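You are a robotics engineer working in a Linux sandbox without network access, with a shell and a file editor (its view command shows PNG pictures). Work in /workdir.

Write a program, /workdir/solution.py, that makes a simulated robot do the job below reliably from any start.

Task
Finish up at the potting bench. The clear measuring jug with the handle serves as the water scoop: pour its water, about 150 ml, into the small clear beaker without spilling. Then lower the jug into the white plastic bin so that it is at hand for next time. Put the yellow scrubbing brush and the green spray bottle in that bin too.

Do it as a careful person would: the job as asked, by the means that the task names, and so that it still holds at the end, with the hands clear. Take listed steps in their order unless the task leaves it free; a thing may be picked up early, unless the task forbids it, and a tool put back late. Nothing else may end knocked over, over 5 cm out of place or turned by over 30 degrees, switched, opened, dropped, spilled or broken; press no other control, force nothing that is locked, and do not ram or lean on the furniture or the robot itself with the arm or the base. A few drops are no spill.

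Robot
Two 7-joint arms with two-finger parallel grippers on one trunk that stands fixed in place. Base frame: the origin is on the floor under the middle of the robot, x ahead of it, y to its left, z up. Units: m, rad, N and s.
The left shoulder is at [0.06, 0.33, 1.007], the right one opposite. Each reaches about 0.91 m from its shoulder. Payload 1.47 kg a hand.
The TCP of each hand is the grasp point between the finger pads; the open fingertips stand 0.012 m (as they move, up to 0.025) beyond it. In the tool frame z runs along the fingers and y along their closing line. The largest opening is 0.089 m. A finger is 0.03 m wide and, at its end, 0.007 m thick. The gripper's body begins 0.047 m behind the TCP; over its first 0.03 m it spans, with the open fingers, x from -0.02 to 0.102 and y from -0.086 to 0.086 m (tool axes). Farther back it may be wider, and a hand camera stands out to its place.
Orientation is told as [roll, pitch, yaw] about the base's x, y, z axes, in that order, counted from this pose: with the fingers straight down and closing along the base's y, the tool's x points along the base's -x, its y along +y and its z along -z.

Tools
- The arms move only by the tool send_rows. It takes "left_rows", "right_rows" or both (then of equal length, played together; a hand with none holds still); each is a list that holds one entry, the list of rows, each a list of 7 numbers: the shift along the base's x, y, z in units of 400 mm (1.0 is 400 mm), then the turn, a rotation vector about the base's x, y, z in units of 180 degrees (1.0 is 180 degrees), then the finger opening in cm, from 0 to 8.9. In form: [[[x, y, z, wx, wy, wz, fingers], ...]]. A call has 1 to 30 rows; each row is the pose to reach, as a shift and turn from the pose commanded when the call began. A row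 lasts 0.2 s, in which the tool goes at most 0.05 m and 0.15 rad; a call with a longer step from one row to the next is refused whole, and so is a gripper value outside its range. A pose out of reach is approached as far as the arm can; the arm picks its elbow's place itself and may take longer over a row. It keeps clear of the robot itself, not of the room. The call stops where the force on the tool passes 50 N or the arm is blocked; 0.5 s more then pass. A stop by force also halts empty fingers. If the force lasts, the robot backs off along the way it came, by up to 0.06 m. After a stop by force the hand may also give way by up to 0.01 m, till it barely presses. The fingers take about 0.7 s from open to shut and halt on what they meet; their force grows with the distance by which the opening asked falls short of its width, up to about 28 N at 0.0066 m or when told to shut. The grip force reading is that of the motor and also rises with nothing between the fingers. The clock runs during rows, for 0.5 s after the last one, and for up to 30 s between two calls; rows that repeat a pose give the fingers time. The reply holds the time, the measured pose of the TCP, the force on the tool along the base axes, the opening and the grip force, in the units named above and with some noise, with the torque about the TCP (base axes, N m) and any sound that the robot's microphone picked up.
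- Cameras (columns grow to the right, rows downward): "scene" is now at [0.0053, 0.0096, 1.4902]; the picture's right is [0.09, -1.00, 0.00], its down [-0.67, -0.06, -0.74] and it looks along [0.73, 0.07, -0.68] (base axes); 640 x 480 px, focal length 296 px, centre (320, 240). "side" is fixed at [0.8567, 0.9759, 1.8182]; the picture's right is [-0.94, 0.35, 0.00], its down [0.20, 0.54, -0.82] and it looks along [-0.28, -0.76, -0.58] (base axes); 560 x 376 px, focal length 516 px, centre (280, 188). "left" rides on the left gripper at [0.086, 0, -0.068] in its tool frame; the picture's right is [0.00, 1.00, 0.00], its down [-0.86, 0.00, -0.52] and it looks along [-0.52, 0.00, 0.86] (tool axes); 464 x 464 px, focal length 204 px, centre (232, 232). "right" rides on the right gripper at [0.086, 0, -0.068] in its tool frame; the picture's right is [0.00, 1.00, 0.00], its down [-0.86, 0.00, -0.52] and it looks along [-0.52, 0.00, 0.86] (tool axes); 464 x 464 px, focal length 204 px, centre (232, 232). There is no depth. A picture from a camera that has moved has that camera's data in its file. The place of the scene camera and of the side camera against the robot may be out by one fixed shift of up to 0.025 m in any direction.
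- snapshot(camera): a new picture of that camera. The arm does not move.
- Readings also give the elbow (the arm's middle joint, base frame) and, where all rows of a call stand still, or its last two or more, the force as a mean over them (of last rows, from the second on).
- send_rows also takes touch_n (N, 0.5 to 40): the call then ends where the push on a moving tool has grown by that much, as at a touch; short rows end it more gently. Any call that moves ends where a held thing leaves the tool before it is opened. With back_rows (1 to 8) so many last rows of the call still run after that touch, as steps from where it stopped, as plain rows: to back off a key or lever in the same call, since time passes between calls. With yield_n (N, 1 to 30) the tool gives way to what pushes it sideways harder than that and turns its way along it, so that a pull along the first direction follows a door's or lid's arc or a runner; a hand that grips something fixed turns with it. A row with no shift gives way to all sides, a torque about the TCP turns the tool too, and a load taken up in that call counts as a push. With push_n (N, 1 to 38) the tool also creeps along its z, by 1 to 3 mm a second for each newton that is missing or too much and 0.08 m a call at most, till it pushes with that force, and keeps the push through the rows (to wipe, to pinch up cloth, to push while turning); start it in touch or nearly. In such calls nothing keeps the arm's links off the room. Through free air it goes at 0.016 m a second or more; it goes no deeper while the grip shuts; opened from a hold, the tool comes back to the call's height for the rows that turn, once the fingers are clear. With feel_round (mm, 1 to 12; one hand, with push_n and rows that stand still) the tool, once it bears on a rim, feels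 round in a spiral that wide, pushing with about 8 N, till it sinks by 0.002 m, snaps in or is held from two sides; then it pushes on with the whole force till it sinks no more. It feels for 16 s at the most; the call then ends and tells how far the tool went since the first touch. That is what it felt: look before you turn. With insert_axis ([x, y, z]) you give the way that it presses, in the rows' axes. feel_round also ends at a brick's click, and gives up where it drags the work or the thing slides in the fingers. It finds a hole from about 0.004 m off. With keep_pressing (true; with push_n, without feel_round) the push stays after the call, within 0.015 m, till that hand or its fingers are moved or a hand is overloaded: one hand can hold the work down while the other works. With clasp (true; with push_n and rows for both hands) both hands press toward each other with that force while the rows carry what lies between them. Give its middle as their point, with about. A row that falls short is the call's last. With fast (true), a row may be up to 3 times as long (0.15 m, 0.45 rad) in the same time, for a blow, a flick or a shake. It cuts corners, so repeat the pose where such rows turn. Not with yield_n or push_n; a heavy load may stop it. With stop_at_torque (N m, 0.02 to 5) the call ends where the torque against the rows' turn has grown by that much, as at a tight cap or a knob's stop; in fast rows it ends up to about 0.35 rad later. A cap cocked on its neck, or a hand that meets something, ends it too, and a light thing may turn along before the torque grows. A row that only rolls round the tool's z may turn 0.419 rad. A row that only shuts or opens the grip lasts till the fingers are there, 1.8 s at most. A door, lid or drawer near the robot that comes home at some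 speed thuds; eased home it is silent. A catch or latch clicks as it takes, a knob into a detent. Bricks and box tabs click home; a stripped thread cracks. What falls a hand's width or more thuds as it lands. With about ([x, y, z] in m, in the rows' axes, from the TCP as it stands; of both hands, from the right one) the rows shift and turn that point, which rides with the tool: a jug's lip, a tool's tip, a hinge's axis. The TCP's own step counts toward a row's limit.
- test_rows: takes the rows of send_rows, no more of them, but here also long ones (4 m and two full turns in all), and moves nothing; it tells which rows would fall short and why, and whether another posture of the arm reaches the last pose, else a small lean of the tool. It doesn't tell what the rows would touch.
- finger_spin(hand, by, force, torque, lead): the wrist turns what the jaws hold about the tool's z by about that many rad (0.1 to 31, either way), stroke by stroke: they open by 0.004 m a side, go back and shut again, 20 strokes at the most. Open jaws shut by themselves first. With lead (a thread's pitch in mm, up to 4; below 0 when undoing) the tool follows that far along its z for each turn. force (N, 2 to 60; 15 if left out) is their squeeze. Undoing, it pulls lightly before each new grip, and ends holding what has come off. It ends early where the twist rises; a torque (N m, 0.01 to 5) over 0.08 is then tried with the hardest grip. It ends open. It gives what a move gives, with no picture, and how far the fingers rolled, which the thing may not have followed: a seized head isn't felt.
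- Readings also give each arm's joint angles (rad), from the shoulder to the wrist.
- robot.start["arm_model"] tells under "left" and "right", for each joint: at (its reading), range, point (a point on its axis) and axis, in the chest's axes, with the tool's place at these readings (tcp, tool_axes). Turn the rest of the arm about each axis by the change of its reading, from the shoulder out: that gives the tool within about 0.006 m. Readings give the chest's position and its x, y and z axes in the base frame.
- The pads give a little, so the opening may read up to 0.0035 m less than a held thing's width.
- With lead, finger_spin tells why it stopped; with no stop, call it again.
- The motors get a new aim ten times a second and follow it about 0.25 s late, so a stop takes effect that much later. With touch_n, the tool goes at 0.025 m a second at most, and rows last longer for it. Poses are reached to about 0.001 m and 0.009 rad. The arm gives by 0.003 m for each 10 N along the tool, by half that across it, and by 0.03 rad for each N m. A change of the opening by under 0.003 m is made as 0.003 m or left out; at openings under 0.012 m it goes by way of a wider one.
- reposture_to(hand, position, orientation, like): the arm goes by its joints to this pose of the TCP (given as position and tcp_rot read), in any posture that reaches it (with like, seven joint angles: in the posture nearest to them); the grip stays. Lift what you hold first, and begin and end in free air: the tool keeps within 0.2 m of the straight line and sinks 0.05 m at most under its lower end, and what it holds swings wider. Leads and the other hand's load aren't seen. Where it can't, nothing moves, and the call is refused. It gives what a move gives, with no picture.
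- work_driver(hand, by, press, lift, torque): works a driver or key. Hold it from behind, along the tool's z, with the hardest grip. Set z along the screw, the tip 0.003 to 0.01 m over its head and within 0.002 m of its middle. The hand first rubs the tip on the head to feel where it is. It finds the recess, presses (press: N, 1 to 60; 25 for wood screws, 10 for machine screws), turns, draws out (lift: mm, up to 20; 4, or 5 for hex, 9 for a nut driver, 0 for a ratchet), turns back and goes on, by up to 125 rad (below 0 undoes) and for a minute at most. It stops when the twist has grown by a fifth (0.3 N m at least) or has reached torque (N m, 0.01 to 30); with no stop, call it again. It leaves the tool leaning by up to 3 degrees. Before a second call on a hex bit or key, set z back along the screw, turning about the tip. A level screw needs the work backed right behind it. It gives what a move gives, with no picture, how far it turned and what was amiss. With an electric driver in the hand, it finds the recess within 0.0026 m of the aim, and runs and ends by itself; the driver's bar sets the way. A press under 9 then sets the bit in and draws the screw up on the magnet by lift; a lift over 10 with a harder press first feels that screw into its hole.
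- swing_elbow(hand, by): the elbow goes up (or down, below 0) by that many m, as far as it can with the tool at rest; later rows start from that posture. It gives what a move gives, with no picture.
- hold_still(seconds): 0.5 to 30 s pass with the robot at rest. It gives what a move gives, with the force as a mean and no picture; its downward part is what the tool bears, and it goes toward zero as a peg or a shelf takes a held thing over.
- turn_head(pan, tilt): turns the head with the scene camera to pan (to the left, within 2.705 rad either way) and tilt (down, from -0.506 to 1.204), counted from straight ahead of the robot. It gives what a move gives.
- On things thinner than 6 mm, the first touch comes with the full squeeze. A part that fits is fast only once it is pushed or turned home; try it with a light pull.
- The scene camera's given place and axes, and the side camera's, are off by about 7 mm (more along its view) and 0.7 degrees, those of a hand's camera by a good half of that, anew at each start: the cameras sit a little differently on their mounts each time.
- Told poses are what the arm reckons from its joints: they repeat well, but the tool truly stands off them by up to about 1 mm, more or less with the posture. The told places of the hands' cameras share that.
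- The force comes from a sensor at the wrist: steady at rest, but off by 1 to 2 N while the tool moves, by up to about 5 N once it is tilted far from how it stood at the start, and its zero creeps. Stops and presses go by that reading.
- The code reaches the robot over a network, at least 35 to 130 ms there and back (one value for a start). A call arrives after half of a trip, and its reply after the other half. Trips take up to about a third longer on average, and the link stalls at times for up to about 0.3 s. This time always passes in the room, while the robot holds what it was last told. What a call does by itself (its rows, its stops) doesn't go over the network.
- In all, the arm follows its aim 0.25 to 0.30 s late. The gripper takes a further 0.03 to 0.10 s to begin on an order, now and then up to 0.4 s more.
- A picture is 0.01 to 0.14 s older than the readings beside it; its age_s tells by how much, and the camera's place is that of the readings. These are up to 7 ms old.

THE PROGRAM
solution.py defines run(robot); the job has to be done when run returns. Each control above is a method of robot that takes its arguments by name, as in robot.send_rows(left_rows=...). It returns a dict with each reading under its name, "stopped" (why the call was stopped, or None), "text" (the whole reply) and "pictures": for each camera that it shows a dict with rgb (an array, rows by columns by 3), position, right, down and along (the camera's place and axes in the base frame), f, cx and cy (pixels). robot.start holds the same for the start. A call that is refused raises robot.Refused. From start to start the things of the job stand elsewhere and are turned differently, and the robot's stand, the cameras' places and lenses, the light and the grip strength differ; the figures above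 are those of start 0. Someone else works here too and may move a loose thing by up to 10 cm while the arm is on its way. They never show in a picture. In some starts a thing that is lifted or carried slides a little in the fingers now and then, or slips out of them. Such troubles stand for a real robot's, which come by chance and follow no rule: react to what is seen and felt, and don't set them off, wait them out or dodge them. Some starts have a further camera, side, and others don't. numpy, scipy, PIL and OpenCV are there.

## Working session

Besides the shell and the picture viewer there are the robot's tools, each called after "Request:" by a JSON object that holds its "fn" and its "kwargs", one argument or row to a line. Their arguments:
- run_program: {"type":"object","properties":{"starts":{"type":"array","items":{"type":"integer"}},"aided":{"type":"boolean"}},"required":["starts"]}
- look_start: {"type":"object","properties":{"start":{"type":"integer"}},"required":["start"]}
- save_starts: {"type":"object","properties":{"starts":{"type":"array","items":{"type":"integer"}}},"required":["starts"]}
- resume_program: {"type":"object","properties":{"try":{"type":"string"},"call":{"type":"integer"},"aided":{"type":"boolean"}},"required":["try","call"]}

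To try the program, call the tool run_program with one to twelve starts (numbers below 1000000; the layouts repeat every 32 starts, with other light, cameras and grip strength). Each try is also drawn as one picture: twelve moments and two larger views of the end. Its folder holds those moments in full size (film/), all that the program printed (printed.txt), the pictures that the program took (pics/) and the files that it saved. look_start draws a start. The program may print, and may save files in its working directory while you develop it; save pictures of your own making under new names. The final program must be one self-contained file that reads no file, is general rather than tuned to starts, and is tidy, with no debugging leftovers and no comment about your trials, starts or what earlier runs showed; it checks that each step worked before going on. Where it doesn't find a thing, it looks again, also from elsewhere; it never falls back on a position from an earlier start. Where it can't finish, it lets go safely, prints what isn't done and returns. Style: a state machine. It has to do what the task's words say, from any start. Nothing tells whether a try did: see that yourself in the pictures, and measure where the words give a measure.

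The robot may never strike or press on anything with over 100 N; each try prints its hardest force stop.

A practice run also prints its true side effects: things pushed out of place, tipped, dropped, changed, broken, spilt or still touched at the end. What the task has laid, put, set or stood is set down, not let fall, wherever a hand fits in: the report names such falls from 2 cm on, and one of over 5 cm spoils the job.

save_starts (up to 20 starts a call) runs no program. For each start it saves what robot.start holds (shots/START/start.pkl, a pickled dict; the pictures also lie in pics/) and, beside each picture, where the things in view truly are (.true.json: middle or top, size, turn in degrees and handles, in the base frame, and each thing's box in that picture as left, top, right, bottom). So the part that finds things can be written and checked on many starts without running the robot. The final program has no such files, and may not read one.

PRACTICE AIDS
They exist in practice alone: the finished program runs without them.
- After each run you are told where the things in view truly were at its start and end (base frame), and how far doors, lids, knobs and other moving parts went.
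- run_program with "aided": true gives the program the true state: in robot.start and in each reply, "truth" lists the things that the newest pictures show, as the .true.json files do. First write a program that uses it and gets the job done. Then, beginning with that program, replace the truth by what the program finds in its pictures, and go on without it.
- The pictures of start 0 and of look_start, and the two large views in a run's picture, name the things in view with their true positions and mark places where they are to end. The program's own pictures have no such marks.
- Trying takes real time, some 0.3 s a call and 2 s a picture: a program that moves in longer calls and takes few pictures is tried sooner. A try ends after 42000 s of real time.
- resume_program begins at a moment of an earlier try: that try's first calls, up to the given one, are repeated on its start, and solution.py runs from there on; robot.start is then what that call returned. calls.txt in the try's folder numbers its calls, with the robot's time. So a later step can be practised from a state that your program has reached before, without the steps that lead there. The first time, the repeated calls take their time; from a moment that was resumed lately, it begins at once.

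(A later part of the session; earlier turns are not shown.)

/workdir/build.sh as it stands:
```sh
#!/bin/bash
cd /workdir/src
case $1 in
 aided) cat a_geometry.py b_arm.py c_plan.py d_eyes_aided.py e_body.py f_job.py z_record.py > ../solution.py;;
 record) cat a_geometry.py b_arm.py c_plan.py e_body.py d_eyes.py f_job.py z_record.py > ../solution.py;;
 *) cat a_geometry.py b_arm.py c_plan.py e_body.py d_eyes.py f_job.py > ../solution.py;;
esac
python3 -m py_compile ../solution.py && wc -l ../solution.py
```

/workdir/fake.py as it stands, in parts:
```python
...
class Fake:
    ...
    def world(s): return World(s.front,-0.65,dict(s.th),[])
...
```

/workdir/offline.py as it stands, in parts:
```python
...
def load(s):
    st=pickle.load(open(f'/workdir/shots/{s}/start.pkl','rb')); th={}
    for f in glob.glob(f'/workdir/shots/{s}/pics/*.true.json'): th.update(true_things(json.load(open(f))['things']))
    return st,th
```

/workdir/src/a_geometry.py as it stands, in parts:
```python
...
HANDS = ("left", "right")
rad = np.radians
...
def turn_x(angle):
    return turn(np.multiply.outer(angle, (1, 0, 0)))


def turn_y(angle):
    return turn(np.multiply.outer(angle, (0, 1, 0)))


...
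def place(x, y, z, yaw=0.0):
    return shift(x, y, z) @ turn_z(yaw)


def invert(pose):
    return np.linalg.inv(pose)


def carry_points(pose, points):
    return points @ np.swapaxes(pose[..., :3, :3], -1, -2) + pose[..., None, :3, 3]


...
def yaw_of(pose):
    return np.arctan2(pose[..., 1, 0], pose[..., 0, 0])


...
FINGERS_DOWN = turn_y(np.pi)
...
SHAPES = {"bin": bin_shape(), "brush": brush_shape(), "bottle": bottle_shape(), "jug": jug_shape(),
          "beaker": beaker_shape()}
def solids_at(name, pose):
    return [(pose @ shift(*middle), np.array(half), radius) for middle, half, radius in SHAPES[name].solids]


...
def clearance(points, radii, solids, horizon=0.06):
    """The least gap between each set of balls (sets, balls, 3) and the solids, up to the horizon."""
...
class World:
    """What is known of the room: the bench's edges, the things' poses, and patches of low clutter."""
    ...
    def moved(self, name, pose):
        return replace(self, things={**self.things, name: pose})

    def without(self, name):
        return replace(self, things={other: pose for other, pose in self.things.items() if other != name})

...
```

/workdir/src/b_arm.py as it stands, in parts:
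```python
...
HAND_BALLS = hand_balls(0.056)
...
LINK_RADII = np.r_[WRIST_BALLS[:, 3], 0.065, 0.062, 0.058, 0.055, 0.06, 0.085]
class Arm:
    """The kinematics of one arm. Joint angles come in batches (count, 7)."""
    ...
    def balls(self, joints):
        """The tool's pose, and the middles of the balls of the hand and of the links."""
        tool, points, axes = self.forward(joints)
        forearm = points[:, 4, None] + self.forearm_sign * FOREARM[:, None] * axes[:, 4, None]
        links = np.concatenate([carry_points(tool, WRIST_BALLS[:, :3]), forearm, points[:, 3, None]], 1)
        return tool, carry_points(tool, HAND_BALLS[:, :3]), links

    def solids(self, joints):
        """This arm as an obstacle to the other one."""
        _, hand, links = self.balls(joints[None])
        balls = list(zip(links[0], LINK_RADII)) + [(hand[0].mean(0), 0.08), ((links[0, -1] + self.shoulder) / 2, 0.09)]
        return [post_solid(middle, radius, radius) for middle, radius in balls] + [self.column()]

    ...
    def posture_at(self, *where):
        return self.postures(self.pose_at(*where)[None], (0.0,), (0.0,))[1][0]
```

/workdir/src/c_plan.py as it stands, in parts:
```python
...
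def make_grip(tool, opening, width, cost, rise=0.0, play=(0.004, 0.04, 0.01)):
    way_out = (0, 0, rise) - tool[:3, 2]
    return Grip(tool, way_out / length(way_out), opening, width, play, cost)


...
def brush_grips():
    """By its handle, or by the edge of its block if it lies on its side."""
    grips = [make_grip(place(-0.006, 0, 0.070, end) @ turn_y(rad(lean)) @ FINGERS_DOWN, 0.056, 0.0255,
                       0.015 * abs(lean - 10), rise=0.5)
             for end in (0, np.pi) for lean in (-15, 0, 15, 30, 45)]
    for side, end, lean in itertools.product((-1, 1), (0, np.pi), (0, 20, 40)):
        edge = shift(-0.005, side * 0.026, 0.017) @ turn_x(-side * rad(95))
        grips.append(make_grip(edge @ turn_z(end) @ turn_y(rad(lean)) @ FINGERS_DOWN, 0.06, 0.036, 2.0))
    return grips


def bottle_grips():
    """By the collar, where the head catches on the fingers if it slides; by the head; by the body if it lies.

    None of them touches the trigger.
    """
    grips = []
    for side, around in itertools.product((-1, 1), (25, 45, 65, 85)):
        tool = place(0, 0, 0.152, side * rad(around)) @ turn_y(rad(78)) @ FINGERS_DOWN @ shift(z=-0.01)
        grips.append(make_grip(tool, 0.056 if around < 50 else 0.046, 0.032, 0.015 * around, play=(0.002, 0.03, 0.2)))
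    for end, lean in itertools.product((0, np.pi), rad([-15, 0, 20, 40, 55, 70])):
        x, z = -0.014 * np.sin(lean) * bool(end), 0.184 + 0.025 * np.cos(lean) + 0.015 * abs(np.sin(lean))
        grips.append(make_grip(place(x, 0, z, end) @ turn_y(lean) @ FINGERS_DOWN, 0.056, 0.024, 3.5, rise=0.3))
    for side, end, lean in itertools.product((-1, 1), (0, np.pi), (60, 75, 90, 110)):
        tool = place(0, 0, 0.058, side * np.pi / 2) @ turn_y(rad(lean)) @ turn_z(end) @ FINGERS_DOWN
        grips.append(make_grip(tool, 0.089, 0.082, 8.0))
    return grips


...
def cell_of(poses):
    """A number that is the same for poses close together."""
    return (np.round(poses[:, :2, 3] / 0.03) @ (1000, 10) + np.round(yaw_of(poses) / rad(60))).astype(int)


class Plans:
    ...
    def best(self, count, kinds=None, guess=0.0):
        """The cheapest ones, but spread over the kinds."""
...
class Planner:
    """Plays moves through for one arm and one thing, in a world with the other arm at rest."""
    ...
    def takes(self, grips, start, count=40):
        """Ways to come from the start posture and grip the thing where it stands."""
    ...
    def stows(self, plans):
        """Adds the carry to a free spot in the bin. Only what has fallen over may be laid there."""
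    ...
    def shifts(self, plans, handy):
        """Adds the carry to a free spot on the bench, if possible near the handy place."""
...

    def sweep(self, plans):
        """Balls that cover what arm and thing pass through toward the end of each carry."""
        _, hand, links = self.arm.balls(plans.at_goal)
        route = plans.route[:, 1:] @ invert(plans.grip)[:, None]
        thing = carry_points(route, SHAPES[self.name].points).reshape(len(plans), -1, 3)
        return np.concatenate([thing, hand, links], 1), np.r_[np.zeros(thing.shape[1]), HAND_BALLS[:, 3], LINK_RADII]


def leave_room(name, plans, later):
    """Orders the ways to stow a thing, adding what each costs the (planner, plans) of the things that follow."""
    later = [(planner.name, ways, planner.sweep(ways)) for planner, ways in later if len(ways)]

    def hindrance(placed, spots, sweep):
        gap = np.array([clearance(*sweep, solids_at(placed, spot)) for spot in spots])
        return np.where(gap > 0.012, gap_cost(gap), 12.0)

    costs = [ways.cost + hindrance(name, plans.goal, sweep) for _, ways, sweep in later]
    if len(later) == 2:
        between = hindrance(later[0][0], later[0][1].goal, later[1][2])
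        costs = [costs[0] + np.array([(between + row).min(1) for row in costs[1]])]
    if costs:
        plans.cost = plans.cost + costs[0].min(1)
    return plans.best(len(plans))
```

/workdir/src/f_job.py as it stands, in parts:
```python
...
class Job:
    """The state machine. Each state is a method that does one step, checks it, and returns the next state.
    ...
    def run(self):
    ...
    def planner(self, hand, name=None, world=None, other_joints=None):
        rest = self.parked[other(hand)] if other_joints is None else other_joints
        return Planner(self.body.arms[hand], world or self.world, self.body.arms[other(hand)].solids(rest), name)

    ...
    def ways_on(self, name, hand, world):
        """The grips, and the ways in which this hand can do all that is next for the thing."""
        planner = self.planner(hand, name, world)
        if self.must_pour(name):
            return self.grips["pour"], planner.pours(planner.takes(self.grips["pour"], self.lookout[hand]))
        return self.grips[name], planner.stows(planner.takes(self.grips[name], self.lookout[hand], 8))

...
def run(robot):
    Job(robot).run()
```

```bash
cd /workdir && cat fake.py dv.py e6.py ld.py trace.py seq.py mont.py summ.py
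```

```text
"""Offline stand-in: kinematics + perfect eyes + injected troubles. usage: fake.py TROUBLE_LEVEL seeds..."""
import sys, pickle, json, glob, time, traceback
exec(open('/workdir/solution.py').read().split('_run = run')[0])
NAMES={'measuring jug':('jug',-0.015),'lab beaker':('beaker',0.002),'linen basket':('bin',0),'bench brush':('brush',0),'plant mister':('bottle',0.0075)}
def load(s):
    st=pickle.load(open(f'/workdir/shots/{s}/start.pkl','rb')); th={}
    for f in glob.glob(f'/workdir/shots/{s}/pics/*.true.json'):
        for t in json.load(open(f))['things']:
            if t['name'] in NAMES:
                n,dx=NAMES[t['name']]; th[n]=place(t['centre'][0],t['centre'][1],BENCH,rad(t['yaw']))@shift(dx,0,0)
    return st,th
FRONT=pickle.load(open('/workdir/v/front.pkl','rb'))
class Fake:
    class Refused(Exception): pass
    def __init__(s,seed,level):
        s.start,s.th=load(seed%32); s.front=FRONT[seed%32]; s.rng=np.random.default_rng(seed); s.level=level
        s.arms={h:Arm(s.start,h) for h in HANDS}; s.q={h:np.array(s.start[h+'_joint angles']) for h in HANDS}
        s.w={h:0.0888 for h in HANDS}; s.held=None; s.water=1.5; s.ev=[]; s.n=0; s.rows=0; s.pics=0; s.min_gap=(1,'')
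        s.budget={'slide':3,'slip':1,'move':1}
    def tool(s,h): return s.arms[h].forward(s.q[h][None])[0][0]
    def world(s): return World(s.front,-0.65,dict(s.th),[])
    def floor(s,n): return BENCH+BIN_FLOOR*s.world().within_walls(n,s.th[n],0.01)
    def reply(s,stopped=None):
        r={'stopped':stopped,'time_s':0}; s.n+=1
        for h in HANDS:
            T=s.tool(h); f=0
            if s.held and s.held[1]==h:
                n=s.held[0]; f=-{'jug':1.7+s.water,'brush':1.5,'bottle':5}[n]+5000*max(0,s.floor(n)-SHAPES[n].lowest(s.th[n]))
            r.update({h+'_position':T[:3,3],h+'_tcp_rot':Rotation.from_matrix((T@invert(FINGERS_DOWN))[:3,:3]).as_euler('xyz'),h+'_joint angles':s.q[h].copy(),h+'_width':s.w[h],h+'_contact_force':[0,0,f]})
        return r
    def turn_head(s,**k): return s.reply()
    def hold_still(s,**k): return s.reply()
    def snapshot(s,camera): s.pics+=1; return {'pictures':{camera:None},'stopped':None}
    def reposture_to(s,hand,position,orientation,like):
        if s.rng.random()<0.03*s.level: raise s.Refused('no way')
        s.q[hand]=np.array(like); return s.reply()
    def chance(s,kind,p):
        if s.budget[kind]>0 and s.rng.random()<p*s.level: s.budget[kind]-=1; return True
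    def free(s,n,P):
        w=s.world(); pts=carry_points(P,SHAPES[n].points)
        return clearance(pts[None],0.0,w.obstacles(without=n))[0]>0.004 and pts[:,0].min()>s.front
    def drop(s,n):
        P=s.th[n]; c=carry_points(P,SHAPES[n].middle)[0]; lie=s.rng.random()<0.6 and not (n=='jug' and s.water>0)
        for k in range(500):
            Q=place(*(c[:2]+s.rng.normal(0,0.01+0.0005*k,2)),BENCH,s.rng.uniform(-3.14,3.14) if lie else yaw_of(P))
            if lie: Q=Q@SHAPES[n].lying()[s.rng.integers(2)]
            if s.free(n,Q) and (s.world().within_walls(n,Q) or not s.world().within_walls(n,Q,0.06)): break
        s.th[n]=Q; s.ev.append(f'SLIP {n}{" lying" if lie else ""}{" in bin" if s.world().in_bin(n) else ""}')
    def send_rows(s,left_rows=None,right_rows=None,touch_n=None):
        h='left' if left_rows else 'right'; rows=np.array((left_rows or right_rows)[0]); T0=s.tool(h); arm=s.arms[h]
        assert 1<=len(rows)<=30; steps=np.diff(np.vstack([np.zeros(6),rows[:,:6]]),axis=0)
        if length(steps[:,:3]).max()*0.4>0.05 or length(steps[:,3:]).max()*np.pi>0.19: s.ev.append('LONG ROW'); raise s.Refused('long row')
        for row in rows:
            s.rows+=1; T=advance(T0,row[:3]*0.4,row[3:6]*np.pi)
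            for _ in range(3): s.q[h]=np.clip(s.q[h]+np.clip(arm.correction(s.q[h][None],T[None])[0][0],-0.4,0.4),*np.array(s.start['arm_model'][h]['range']).T)
            T=s.tool(h); f=row[6]/100
            if s.held and s.held[1]==h:
                n,_,hold=s.held
                if f>s.w[h]:
                    s.held=None; s.w[h]=f; gap=SHAPES[n].lowest(s.th[n])-s.floor(n)
                    if gap>0.003: s.ev.append(f'FALL {n} {gap:.3f}')
                    P=s.th[n]
                    if not has_fallen(P): s.th[n]=place(P[0,3],P[1,3],s.floor(n),yaw_of(P))
                    continue
                s.th[n]=T@invert(hold); low=SHAPES[n].lowest(s.th[n])-s.floor(n)
                if n=='jug' and tilt_of(s.th[n])>rad(80) and s.water and not has_fallen(s.picked):
                    s.water=0; off=length((carry_points(s.th[n],JUG_LIP[None])[0]-s.th['beaker'][:3,3])[:2])
                    if off>0.03: s.ev.append(f'SPILL {off:.3f}')
                if low>0.02 and s.chance('slide',0.004):
                    d=min(low,s.rng.choice([0.005,0.008,0.02])); s.held=(n,h,shift(*s.picked[2,:3]*d)@hold@turn_y(s.rng.normal(0,0.06 if n=='jug' else 0.02))); s.th[n]=T@invert(s.held[2]); s.ev.append(f'slide {n} {d:.3f}')
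                if low>0.02 and tilt_of(s.th[n])<rad(25) and s.chance('slip',0.005):
                    s.held=None; s.w[h]=0; s.drop(n); return s.reply('the held thing left the tool')
                if touch_n and low<0: return s.reply('touch')
            else:
                s.w[h]=f
                if f==0:
                    for n,gs in (('jug',jug_grips()+pouring_grips()),('brush',brush_grips()),('bottle',bottle_grips())):
                        for g in gs:
                            if not s.held and not has_moved(s.th[n]@g.tool,T,0.008,0.1): s.held=(n,h,invert(s.th[n])@T); s.w[h]=g.width; s.picked=s.th[n]
            if s.chance('move',0.002):
                n=s.rng.choice(list(s.th)); w=s.world()
                if not (s.held and s.held[0]==n) and (n=='bin' or not w.in_bin(n)) and length(s.th[n][:3,3]-T[:3,3])>0.16 and not (n=='beaker' and tilt_of(s.th['jug'])>rad(50)):
                    inside=[m for m in s.th if m!='bin' and w.in_bin(m)] if n=='bin' else []
                    for _ in range(30):
                        a=s.rng.uniform(0,6.3); D=shift(0.08*np.cos(a),0.08*np.sin(a))
                        pts=carry_points(D@s.th[n],SHAPES[n].points); o=w
                        for m in inside: o=o.without(m)
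                        if clearance(pts[None],0.0,o.obstacles(without=n))[0]>0.02 and pts[:,0].min()>s.front and not(s.held and s.held[0] in inside):
                            for m in [n]+inside: s.th[m]=D@s.th[m]
                            s.ev.append(f'move {n}'); break
        return s.reply()
class Eyes:
    def __init__(s,body): s.body=body
    def look(s,*names): return [s.body.picture(n) for n in names or range(3)]
    def get_bearings(s,views): return replace(R.world(),clutter=[box_solid((R.front+0.15,0.5,0.9),(R.front+0.45,0.75,0.94))])
class Finder:
    def __init__(s,name,views,world,look=None): s.name=name
    def near(s,pose): return R.th[s.name]
    def around(s,pose): return R.th[s.name] if length((pose-R.th[s.name])[:2,3])<0.14 and has_fallen(pose)==has_fallen(R.th[s.name]) else None
    def anywhere(s,may_lie): return R.th[s.name]
    def hold_in(s,tool,hold,play,up): return R.held[2] if R.held and has_moved(hold,R.held[2],0.003,0.03) else hold
import io, contextlib
for seed in map(int,sys.argv[2:]):
    R=Fake(seed,float(sys.argv[1])); t0=time.time(); out=io.StringIO(); job=Job(R)
    with contextlib.redirect_stdout(out):
        try: job.run()
        except Exception: print('CRASH',traceback.format_exc())
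    w=R.world(); ok=all(w.in_bin(n) for n in STOW_ORDER) and R.water==0
    lines=[l.replace('Trouble in ','')[:70] if 'Trouble' in l else l for l in out.getvalue().splitlines() if not l.startswith('Done')]
    print(seed,'OK' if ok else 'FAIL',list(job.grips_taken.values()),['lying '+n for n in STOW_ORDER if has_fallen(R.th[n])],R.ev,f'calls {R.n} rows {R.rows} pics {R.pics} {time.time()-t0:.0f}s',*lines[:14],sep=' ',flush=True)
from offline import *
from ld import *
from PIL import Image
from mont import mont
exec(open('/workdir/src/d_eyes.py').read())
def tool_of(r,hand):
    pose = shift(*r[hand + "_position"]); pose[:3, :3] = Rotation.from_euler("xyz", r[hand + "_tcp_rot"]).as_matrix()
    return pose @ FINGERS_DOWN
RUNS=[f'runs/011_start{s}' for s in (33,34,35,36,37,38,39,40,42,43,50,60)]
def view_of(e,C):
    c=e['camera']; return View(e['pic'],C[c],None if c=='scene' else (tool_of(e['readings'],c),e['readings'][c+'_width']))
def cams(st,log):
    C={c:Camera() for c in ('scene',)+HANDS}
    for c in C:
        v=view_of([e for e in log if e['camera']==c][0],C); C[c].wood=v.wood
        if c!='scene': C[c].offset=mount_offset([v,View(st['pictures'][c],C[c],(tool_of(st,c),st[c+'_width']))])
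    return C
def err(name,P,T):
    if P is None: return 'None'
    d=(P-T)[:2,3]*1000; y=np.degrees(wrap(yaw_of(P)-yaw_of(T)))
    if name=='bin': y=(y+90)%180-90
    return ','.join(f'{v:.0f}' for v in ([*d] if name=='beaker' else [*d,y]))
def all_truth(es):
    th={}
    for e in es: th.update(true_things(e['truth']))
    return th
def first_survey(V,show=None):
    w=World(*find_bench(V[1:]),{},[])
    for n in SHAPES:
        F=Finder(n,V[1:],w); P=F.anywhere(False)
        if P is not None: w=w.moved(n,P)
        if show: print(n[:3],err(n,P,show[n]),'' if P is None else f'q{F.quality(P):.2f}',end=' | ')
    V[0].camera.offset=scene_offset(V[0],w)
    for n in SHAPES:
        F=Finder(n,V,w); P=F.near(w.things[n]) if n in w.things else F.anywhere(False)
        if P is not None: w=w.moved(n,P)
    return replace(w,clutter=find_clutter(V[1:],w))
def calib(d):
    C,w=pickle.load(open('/workdir/v/cal.pkl','rb'))[d]
    return {c:Camera(**k) for c,k in C.items()},World(**w)
TN={v[0]:k for k,v in NAMES.items()}
CEN={'jug':(0.015,0,0.0725),'brush':(0,0,0.042),'bottle':(-0.0075,0,0.1125),'bin':(0,0,.05),'beaker':(0,0,.0475)}; HAN={'jug':(0.0955,0,0.08),'brush':(-0.0098,0,0.075)}
def errs(n,P,t):
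    o=[np.round((carry_points(P,np.array([CEN[n]]))[0]-t['centre'])*1000).astype(int)]
    if n in HAN: o.append(np.round((carry_points(P,np.array([HAN[n]]))[0]-t['handles'][0])*1000).astype(int))
    return np.hstack(o+[round(np.degrees(tilt_of(P)))-t['tilt']])
def short(n,P,truth):
    t=[t for t in truth if t['name']==TN[n]]
    if P is None: return 'None'
    if not t: return '?'
    a=errs(n,P,t[0]); return f'{np.abs(a[:-1]).max()}/{a[-1]}'
def overlay(v,rgb,name,P,scale=1,col=(0,255,255)):
    im=cv2.resize(rgb,None,fx=scale,fy=scale,interpolation=cv2.INTER_CUBIC).copy()
    if SHAPES[name].parts:
        for _,part in SHAPES[name].parts:
            px=(v.project(carry_points(P,part))+0.5)*scale-0.5
            cv2.polylines(im,[cv2.convexHull(np.round(np.clip(px,-3000,3000)*8).astype(np.int32))],True,col,1,cv2.LINE_AA,3)
    else:
        for c in LOOKS[name].curves:
            px=(v.project(carry_points(P,c.points))+0.5)*scale-0.5
            for p in px: cv2.circle(im,tuple(int(x) for x in np.round(np.clip(p,-3000,3000))),1,col,-1)
    return im
from dv import *
import sys
name=sys.argv[1]
for d in RUNS[int(sys.argv[2])::2]:
    st,log=load_log(d); C,w0=calib(d); hold=None; out=[]
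    for i,e in enumerate(log):
        E=e['errand']
        if not E or E['hold'] is None: hold=None; continue
        if E['name']!=name or e['tags'][3]!='check_hold': continue
        if hold is None: hold=E['grip']
        tool=tool_of(e['readings'],E['hand']); V=[view_of(e,C)]; t0=time.time(); many=''
        if i+2<len(log) and log[i+1]['camera']=='scene' and e['tags'][4]=='bring': V+=[view_of(log[i+1],C),view_of(log[i+2],C)]; many='*'
        if log[i-2]['camera']=='scene' and log[i-2]['tags'][3]=='pour': V+=[view_of(log[i-1],C),view_of(log[i-2],C)]; many='*'
        t=[t for t in e['truth'] if t['name']==TN[name]]
        if not t: continue
        w=replace(w0,things=e['world']['things'])
        F=Finder(name,V,w)
        hold=F.hold_in(tool,hold)
        a,b=errs(name,tool@invert(E['grip']),t[0]),errs(name,tool@invert(hold),t[0])
        out.append(f"{i}{e['tags'][4][:2]}{many} {np.abs(a[:-1]).max()}/{a[-1]}>{np.abs(b[:-1]).max()}/{b[-1]} g{F.gain:.0f} q{F.quality(tool@invert(hold)):.2f}")
    print(d[-2:],' | '.join(out),round(time.time()-t0,1),flush=True)
import pickle, cv2, numpy as np, glob
def load_log(d):
    st,log=pickle.load(open(d+'/log.pkl','rb'))
    for e in log:
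        for p in e['pictures'].values(): p['rgb']=cv2.imdecode(p['rgb'],1)
        e['pic']=e['pictures'][e['camera']]
    return st,log
import pickle,sys
d=sys.argv[1]; a,b=int(sys.argv[2]),int(sys.argv[3]); h=sys.argv[4] if len(sys.argv)>4 else 'left'
calls=pickle.load(open(f'runs/{d}/calls.pkl','rb'))
for i,c in enumerate(calls[a-1:b],a):
    r=c['reply']; st=[t for t in c['tags'] if t not in('call','send','g','run','picture','look')][:2]
    if c['name']=='snapshot': print(i,'snap',c['args']['camera'],st); continue
    print(i,c['name'],st,r['time_s'],r[h+'_position'],'w',r[h+'_width'],'g',r[h+'_grasp_force'],'F',r.get(h+'_mean force',r[h+'_contact_force']),'M',r[h+'_moment'],(r['stopped'] or '')[:70])
from ld import *
from mont import mont
from PIL import Image
import sys
st,log=load_log(f'runs/{sys.argv[1]}'); name=sys.argv[2]
ims=[];lab=[]
for i,e in enumerate(log):
    if e['errand'] and e['errand']['name'] in name and e['camera']==e['errand']['hand']:
        ims.append(Image.fromarray(e['pic']['rgb'])); lab.append(f"{i} {[t for t in e['tags'] if t not in ('call','picture','look','g')][:2]}")
mont(ims[:int(sys.argv[3]) if len(sys.argv)>3 else 16],4,'v/a.png',lab)
import sys, numpy as np, pickle
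from PIL import Image, ImageDraw
def mont(ims, cols, out, labels=None):
    w=max(i.width for i in ims); h=max(i.height for i in ims)
    rows=(len(ims)+cols-1)//cols
    M=Image.new('RGB',(w*cols,h*rows))
    for k,i in enumerate(ims):
        M.paste(i,((k%cols)*w,(k//cols)*h))
        if labels: ImageDraw.Draw(M).text(((k%cols)*w+3,(k//cols)*h+3),str(labels[k]),fill=(255,255,0))
    M.save(out)
if __name__=='__main__':
    cam=sys.argv[1]; ss=list(map(int,sys.argv[3:]))
    ims=[Image.fromarray(pickle.load(open(f'shots/{s}/start.pkl','rb'))['pictures'][cam]['rgb']) for s in ss]
    mont(ims,3,sys.argv[2],ss)
import pickle, json, glob, os
for s in range(32):
    if not os.path.exists(f'shots/{s}'): continue
    d=pickle.load(open(f'shots/{s}/start.pkl','rb'))
    th={}
    for f in glob.glob(f'shots/{s}/pics/*.true.json'):
        for t in json.load(open(f))['things']: th[t['name']]=t
    print(s, list(d['pictures']), 'L',d['left_position'],d['left_tcp_rot'],'R',d['right_position'],d['right_tcp_rot'], d['head pan, tilt'], d['chest position'], d['pictures']['scene']['f'], d['pictures']['left']['f'])
    for n,t in th.items():
        print('    ',n,t['centre'],t.get('size'),t.get('yaw'),t.get('foot_top_z'),t.get('handles'))
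```

```bash
cd /workdir && python3 - <<'EOF'
import re
p='src/c_plan.py'; s=open(p).read()
old='''    grips = [make_grip(place(-0.006, 0, 0.070, end) @ turn_y(rad(lean)) @ FINGERS_DOWN, 0.056, 0.0255,
                       0.015 * abs(lean - 10), rise=0.5)
             for end in (0, np.pi) for lean in (-15, 0, 15, 30, 45)]
'''
new='''    grips = []
    for end, lean, roll in itertools.product((0, np.pi), (-15, 0, 15, 30, 45), (0, -18, 18)):
        tool = place(-0.006, 0, 0.070, end) @ turn_x(rad(roll)) @ turn_y(rad(lean)) @ FINGERS_DOWN
        grips.append(make_grip(tool, 0.056, 0.0255, 0.015 * abs(lean - 10) + 0.15 * abs(roll), rise=0.5))
'''
assert old in s; open(p,'w').write(s.replace(old,new))
EOF
./build.sh && export OMP_NUM_THREADS=1 && (python3 fake.py 0 17 & python3 fake.py 0 31; wait); cat offline.py op1.py
```

```text
1854 ../solution.py
31 FAIL [1, 1, 0] [] [] calls 62 rows 374 pics 37 21s Not done: the spray bottle is not in the bin (no hand could take it there).
17 OK [1, 1, 1] [] [] calls 86 rows 488 pics 48 35s
import pickle, json, glob, time, sys
exec(''.join(open(f'/workdir/src/{f}.py').read() for f in ('a_geometry','b_arm','c_plan')))
np.set_printoptions(precision=2,suppress=True,linewidth=200)
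NAMES={'measuring jug':('jug',-0.015),'lab beaker':('beaker',0.002),'linen basket':('bin',0),'bench brush':('brush',0),'plant mister':('bottle',0.0075)}
def true_things(lst):
    out={}
    for t in lst:
        if t['name'] in NAMES:
            n,dx=NAMES[t['name']]; out[n]=place(t['centre'][0],t['centre'][1],t.get('foot_top_z',[BENCH])[0],rad(t['yaw']))@shift(dx,0,0)
    return out
def load(s):
    st=pickle.load(open(f'/workdir/shots/{s}/start.pkl','rb')); th={}
    for f in glob.glob(f'/workdir/shots/{s}/pics/*.true.json'): th.update(true_things(json.load(open(f))['things']))
    return st,th
from offline import *
for s in map(int,sys.argv[1:]) if len(sys.argv)>1 else range(32):
    st,th=load(s); arms={h:Arm(st,h) for h in HANDS}
    far=max(carry_points(th['bin'],SHAPES['bin'].parts[0][1])[:,0].max()+0.02,th['bottle'][0,3]+0.06,0.9)
    w=World(far-0.6,-0.65,th,[])
    park={h:arms[h].posture_at(0.30, 0.58, 1.28, -0.55, 0.9) for h in HANDS}
    look={h:arms[h].posture_at(0.33, 0.30, 1.29, -0.25, 0.85) for h in HANDS}
    def P(h,n,w): 
        o='left' if h=='right' else 'right'; return Planner(arms[h],w,arms[o].solids(park[o]),n)
    def direct(h,n,w):
        p=P(h,n,w); return p,p.stows(p.takes(grips_for(n),look[h],8))
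    t=time.time(); msg=f'{s}: '
    p=P('left','jug',w); a=p.takes(pouring_grips(),look['left']); b=p.pours(a)
    c=p.stows(b[:1])
    msg+=f'jug {len(a)} {len(b)} {len(c)} '
    if len(b): msg+=f'pour {b.cost[0]:.1f} h{b.height[0]} '
    if not len(c):
        w=w.moved('jug',place(0.45,0.05,BENCH,0)); msg+='R '; c=direct('right','jug',w)[1]
    if len(c): 
        c0=c.cost.min(); c=leave_room('jug',c,[direct('right','brush',w.without('jug')),direct('left','bottle',w.without('jug'))])
        msg+=f'cost {c0:.1f} {c.cost[0]:.1f} g{c.choice[0]} h{c.height[0]} '; w=w.moved('jug',c.goal[0])
    msg+=f'({time.time()-t:.0f}s) | '
    for h,n in (('right','brush'),('left','bottle')):
        t=time.time(); c=direct(h,n,w)[1]
        msg+=f'{n} {len(c)} '
        if len(c): 
            if n=='brush': c=leave_room(n,c,[direct('left','bottle',w.without(n))])
            msg+=f'cost {c.cost[0]:.1f} g{c.choice[0]} h{c.height[0]} '; w=w.moved(n,c.goal[0])
        msg+=f'({time.time()-t:.0f}s) | '
    print(msg,flush=True)
```

```bash
cd /workdir && cat > op2.py <<'EOF'
from offline import *
FRONT=pickle.load(open('/workdir/v/front.pkl','rb'))
for s in map(int,sys.argv[1:]):
    st,th=load(s); arms={h:Arm(st,h) for h in HANDS}
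    w=World(FRONT[s],-0.65,th,[])
    print(s,FRONT[s],{n:(P[:2,3].round(2).tolist(),round(np.degrees(yaw_of(P)))) for n,P in th.items()})
    park={h:arms[h].posture_at(0.30, 0.58, 1.28, -0.55, 0.9) for h in HANDS}
    look={h:arms[h].posture_at(0.33, 0.30, 1.29, -0.25, 0.85) for h in HANDS}
    def P(h,n,w): 
        o='left' if h=='right' else 'right'; return Planner(arms[h],w,arms[o].solids(park[o]),n)
    w=w.without('jug').without('brush')
    for h in HANDS:
        p=P(h,'bottle',w); t=p.takes(bottle_grips(),look[h],8); print(h,len(t),t.choice if len(t) else '',t.cost if len(t) else '')
        c=p.stows(t)
        if len(c):
            loc=invert(w.things['bin'])@c.goal
            print(len(c),np.unique(np.c_[loc[:,:2,3].round(2),np.degrees(yaw_of(c.goal)).round()],axis=0)[::8].tolist(), c.cost.min(),c.cost.max())
        sh=p.shifts(t,(0.48,0.13)); print('shifts',len(sh))
EOF
OMP_NUM_THREADS=1 python3 op2.py 31; ls shots/31/pics
```

```text
31 0.3420000000000002 {'jug': ([0.41, 0.18], -25), 'beaker': ([0.45, -0.04], 46), 'bin': ([0.7, -0.1], -90), 'brush': ([0.42, -0.2], -170), 'bottle': ([0.86, 0.15], -68)}
left 6 [3 3 3 3 3 3] [1.43 1.55 1.6  1.62 1.66 4.31]
200 [[-0.09, -0.12, -60.0], [-0.08, -0.11, -60.0], [-0.08, -0.02, -60.0], [-0.08, 0.11, -90.0], [-0.06, -0.03, -90.0], [-0.06, 0.06, -90.0], [-0.05, -0.09, -60.0], [-0.05, 0.0, -60.0], [-0.03, -0.12, -90.0], [-0.03, -0.02, -90.0], [-0.02, -0.12, -90.0], [-0.02, -0.03, -90.0], [-0.02, 0.11, -120.0], [0.0, -0.03, -90.0], [0.02, -0.12, -90.0], [0.02, 0.02, -90.0], [0.03, -0.11, -90.0], [0.03, 0.02, -90.0], [0.05, -0.02, -90.0], [0.06, -0.09, -90.0], [0.08, -0.11, -90.0], [0.08, 0.06, -120.0]] 2.5610922617882004 4.59108421169568
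shifts 200
right 0  
shifts 0
000_left.json
000_left.png
000_left.true.json
000_right.json
000_right.png
000_right.true.json
000_scene.json
000_scene.png
000_scene.true.json
000_side.json
000_side.png
000_side.true.json
```

```bash
cd /workdir && cat > op3.py <<'EOF'
import sys
seed=int(sys.argv[1]); sys.argv=['x','0']
exec(open('fake.py').read())
R=Fake(seed,0); job=Job(R); job.run()
print({n:(P[:2,3].round(2).tolist(),round(np.degrees(yaw_of(P)))) for n,P in R.th.items()})
for wo in (None,'jug','brush'):
    w=job.world.without(wo); p=job.planner('left','bottle',w); t=p.takes(job.grips['bottle'],job.lookout['left'],8)
    print(wo,len(t),len(p.stows(t)),len(p.shifts(t,(0.48,0.13))))
EOF
OMP_NUM_THREADS=1 python3 op3.py 31
```

```text
Not done: the spray bottle is not in the bin (no hand could take it there).
{'jug': ([0.73, -0.05], 150), 'beaker': ([0.45, -0.04], 46), 'bin': ([0.7, -0.1], -90), 'brush': ([0.64, -0.16], -180), 'bottle': ([0.86, 0.15], -68)}
None 0 0 0
jug 6 200 200
brush 0 0 0
```

```bash
cd /workdir && python3 - <<'EOF'
p='src/c_plan.py'; s=open(p).read()
old=s[s.index('    def sweep(self, plans):'):s.index('def leave_room')]
new='''    def sweep(self, plans):
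        """Balls that cover the arm as it takes the thing and sets it down, and the thing on its way."""
        arm = [part for joints in (plans.hover, plans.gripping, plans.at_goal) for part in self.arm.balls(joints)[1:]]
        route = plans.route[:, 1:] @ invert(plans.grip)[:, None]
        thing = carry_points(route, SHAPES[self.name].points).reshape(len(plans), -1, 3)
        radii = np.r_[np.zeros(thing.shape[1]), np.tile(np.r_[HAND_BALLS[:, 3], LINK_RADII], 3)]
        return np.concatenate([thing, *arm], 1), radii


'''
open(p,'w').write(s.replace(old,new))
EOF
./build.sh && export OMP_NUM_THREADS=1 && (python3 fake.py 0 31 & python3 fake.py 0 3; wait)
```

```text
1855 ../solution.py
31 FAIL [1, 1, 0] [] [] calls 62 rows 371 pics 37 18s Not done: the spray bottle is not in the bin (no hand could take it there).
3 OK [1, 1, 1] [] [] calls 87 rows 474 pics 48 30s
```

```bash
cd /workdir && cat >> op3.py <<'EOF'
w=job.world.without('jug').without('brush'); p=job.planner('left','bottle',w); t=p.takes(job.grips['bottle'],job.lookout['left'],8)
print(t.gripping.round(2), t.hover.round(2))
J=solids_at('jug',R.th['jug'])
for q in (t.gripping,t.hover):
    _,h,l=p.arm.balls(q); print(clearance(l,LINK_RADII,J),clearance(h,HAND_BALLS[:,3],J)); print(l[0].round(2))
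EOF
OMP_NUM_THREADS=1 python3 op3.py 31
```

```text
Not done: the spray bottle is not in the bin (no hand could take it there).
{'jug': ([0.71, -0.05], 150), 'beaker': ([0.45, -0.04], 46), 'bin': ([0.7, -0.1], -90), 'brush': ([0.64, -0.16], -180), 'bottle': ([0.86, 0.15], -68)}
None 0 0 0
jug 6 200 200
brush 0 0 0
[[ 0.44  0.79 -0.07  1.15 -1.57  0.82  1.88]
 [ 0.03  0.88  0.68  1.17 -2.02  1.11  1.81]
 [ 0.84  0.93 -0.83  1.19 -0.97  0.51  1.76]
 [ 0.88  0.96 -0.91  1.2  -0.88  0.47  1.73]
 [ 0.98  1.09 -1.15  1.23 -0.51  0.37  1.55]
 [ 1.06  1.36 -1.46  1.25  0.31  0.34  1.06]] [[ 0.62  0.47 -0.04  1.55 -1.59  1.01  1.98]
 [ 0.03  0.59  0.77  1.57 -1.89  1.3   1.94]
 [ 1.26  0.67 -0.97  1.58 -1.13  0.65  1.9 ]
 [ 1.32  0.73 -1.07  1.59 -1.03  0.59  1.86]
 [ 1.45  0.95 -1.34  1.63 -0.61  0.42  1.65]
 [ 1.5   1.31 -1.57  1.66  0.3   0.36  1.05]]
[0.00267593 0.00267593 0.00267593 0.00267593 0.00267593 0.00267593] [0.05528473 0.05528473 0.05528473 0.05528473 0.05528473 0.05528473]
[[0.8  0.12 1.15]
 [0.77 0.1  1.13]
 [0.75 0.09 1.03]
 [0.74 0.09 1.08]
 [0.71 0.07 1.09]
 [0.67 0.05 1.1 ]
 [0.63 0.03 1.11]
 [0.61 0.1  1.13]
 [0.54 0.13 1.15]
 [0.47 0.15 1.18]
 [0.41 0.18 1.21]
 [0.34 0.2  1.23]
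 [0.28 0.23 1.18]]
[0.00728678 0.00728706 0.00728673 0.00728677 0.00728667 0.00728661] [0.02114765 0.02114781 0.02114762 0.02114772 0.02114766 0.02114729]
[[ 0.69  0.06  1.18]
 [ 0.66  0.04  1.16]
 [ 0.63  0.03  1.06]
 [ 0.63  0.03  1.11]
 [ 0.59  0.01  1.12]
 [ 0.56 -0.01  1.12]
 [ 0.52 -0.03  1.13]
 [ 0.49  0.04  1.16]
 [ 0.44  0.08  1.2 ]
 [ 0.38  0.11  1.23]
 [ 0.32  0.15  1.26]
 [ 0.27  0.19  1.29]
 [ 0.21  0.23  1.24]]
```

```bash
cd /workdir && cat > op4.py <<'EOF'
import sys
seed=int(sys.argv[1]); sys.argv=['x','0']
exec(open('fake.py').read())
_lr=leave_room
def leave_room(name,plans,later):
    c0=plans.cost.copy(); plans.c0=c0
    out=_lr(name,plans,later)
    print(name,len(plans),[len(w) for _,w in later])
    for k in list(range(0,len(out),max(1,len(out)//12))): print('  ',out.goal[k,:2,3].round(2),round(np.degrees(yaw_of(out.goal[k]))),out.c0[k].round(1),out.cost[k].round(1))
    return out
R=Fake(seed,0); job=Job(R); job.run()
EOF
OMP_NUM_THREADS=1 python3 op4.py 31
```

```text
jug 200 [200, 200]
   [ 0.71 -0.05] 150 2.9 18.9
   [ 0.71 -0.05] 150 4.7 20.8
   [ 0.68 -0.04] 150 4.0 21.3
   [ 0.67 -0.12] 120 4.7 22.3
   [ 0.71 -0.07] 120 4.2 23.0
   [ 0.64 -0.16] 150 7.5 23.6
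   [ 0.65 -0.08] 120 2.5 30.6
   [ 0.65 -0.1 ] 120 2.9 30.9
   [ 0.64 -0.1 ] 150 3.4 31.4
   [ 0.64 -0.12] 150 4.0 32.1
   [ 0.67 -0.08] 120 4.4 32.4
   [ 0.65 -0.12] 120 4.7 32.7
   [ 0.68 -0.08] 120 5.4 33.4
brush 147 [0]
   [ 0.62 -0.16] 150 2.0 2.0
   [ 0.62 -0.15] 150 4.3 4.3
   [ 0.62 -0.15] 150 5.0 5.0
   [ 0.59 -0.13] 120 5.6 5.6
   [ 0.59 -0.15] 90 6.2 6.2
   [ 0.59 -0.13] 120 6.5 6.5
   [ 0.59 -0.15] 90 6.9 6.9
   [ 0.59 -0.15] 90 7.1 7.1
   [ 0.64 -0.15] 150 7.4 7.4
   [ 0.59 -0.1 ] 120 8.0 8.0
   [ 0.6  -0.13] 120 8.7 8.7
   [ 0.6  -0.15] 120 9.1 9.1
   [ 0.6  -0.13] 120 9.8 9.8
brush 200 [0]
   [ 0.64 -0.16] 180 1.5 1.5
   [ 0.6  -0.12] 90 2.5 2.5
   [ 0.6  -0.15] 90 2.8 2.8
   [ 0.6  -0.15] -90 3.1 3.1
   [ 0.6  -0.15] 90 3.3 3.3
   [ 0.62 -0.18] 180 3.6 3.6
   [ 0.62 -0.15] 0 3.7 3.7
   [ 0.71 -0.18] -150 3.9 3.9
   [ 0.62 -0.13] 90 4.2 4.2
   [ 0.62 -0.13] -30 4.4 4.4
   [ 0.59 -0.1 ] 90 4.7 4.7
   [ 0.68 -0.18] 0 5.4 5.4
   [ 0.62 -0.15] -60 6.6 6.6
brush 187 [0]
   [ 0.64 -0.16] 180 1.3 1.3
   [ 0.6  -0.15] -90 2.9 2.9
   [ 0.64 -0.18] 180 3.5 3.5
   [ 0.68 -0.18] -150 3.7 3.7
   [ 0.65 -0.16] 180 4.0 4.0
   [ 0.59 -0.15] 90 4.2 4.2
   [ 0.6  -0.13] -90 4.4 4.4
   [ 0.65 -0.16] 180 4.7 4.7
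   [ 0.59 -0.13] -90 5.2 5.2
   [ 0.67 -0.18] 180 5.6 5.6
   [ 0.62 -0.15] -60 6.2 6.2
   [ 0.74 -0.18] -150 7.1 7.1
   [ 0.62 -0.15] -60 8.5 8.5
Not done: the spray bottle is not in the bin (no hand could take it there).
```

```bash
cd /workdir && cat > op4.py <<'EOF'
import sys
seed=int(sys.argv[1]); sys.argv=['x','0']
exec(open('fake.py').read())
_lr=leave_room
def leave_room(name,plans,later):
    c0=plans.cost.copy(); plans.c0=c0
    out=_lr(name,plans,later)
    if name=='jug':
      o=out.best(14,cell_of(out.goal),guess=out.c0-out.cost)
      for k in range(len(o)):
        w=job.world.moved('jug',o.goal[k]); t=time.time()
        a=job.ways_on('bottle','left',w)[1]; b=job.ways_on('brush','right',w)[1]
        print('  ',o.goal[k,:2,3].round(2),round(np.degrees(yaw_of(o.goal[k]))),o.c0[k].round(1),o.cost[k].round(1),len(a) and a.cost.min().round(1),len(b) and b.cost.min().round(1),round(time.time()-t,1))
    return out
R=Fake(seed,0); job=Job(R); job.run()
EOF
OMP_NUM_THREADS=1 python3 op4.py 31
```

```text
   [ 0.65 -0.05] 150 2.4 21.2 0 3.0 0.8
   [ 0.65 -0.04] 150 2.4 19.3 0 2.2 1.4
   [ 0.64 -0.07] 150 2.5 30.5 7.0 4.0 1.2
   [ 0.64 -0.04] 150 2.5 19.3 0 2.2 1.3
   [ 0.65 -0.08] 120 2.5 30.6 0 0 0.4
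   [ 0.64 -0.08] 150 2.6 30.6 4.9 6.4 1.1
   [ 0.65 -0.12] 150 2.7 30.7 3.5 0 1.0
   [ 0.68 -0.08] 150 2.7 30.7 5.6 0 1.2
   [ 0.68 -0.07] 150 2.7 30.8 6.9 4.1 1.5
   [ 0.65 -0.15] 120 2.9 21.4 2.9 9.9 1.2
   [ 0.71 -0.05] 150 2.9 18.9 0 1.5 1.4
   [ 0.68 -0.04] 150 3.0 20.3 0 2.3 1.4
   [ 0.67 -0.04] 150 2.5 19.3 0 2.3 1.4
   [ 0.68 -0.12] 120 3.2 20.3 4.5 0 1.1
Not done: the spray bottle is not in the bin (no hand could take it there).
```

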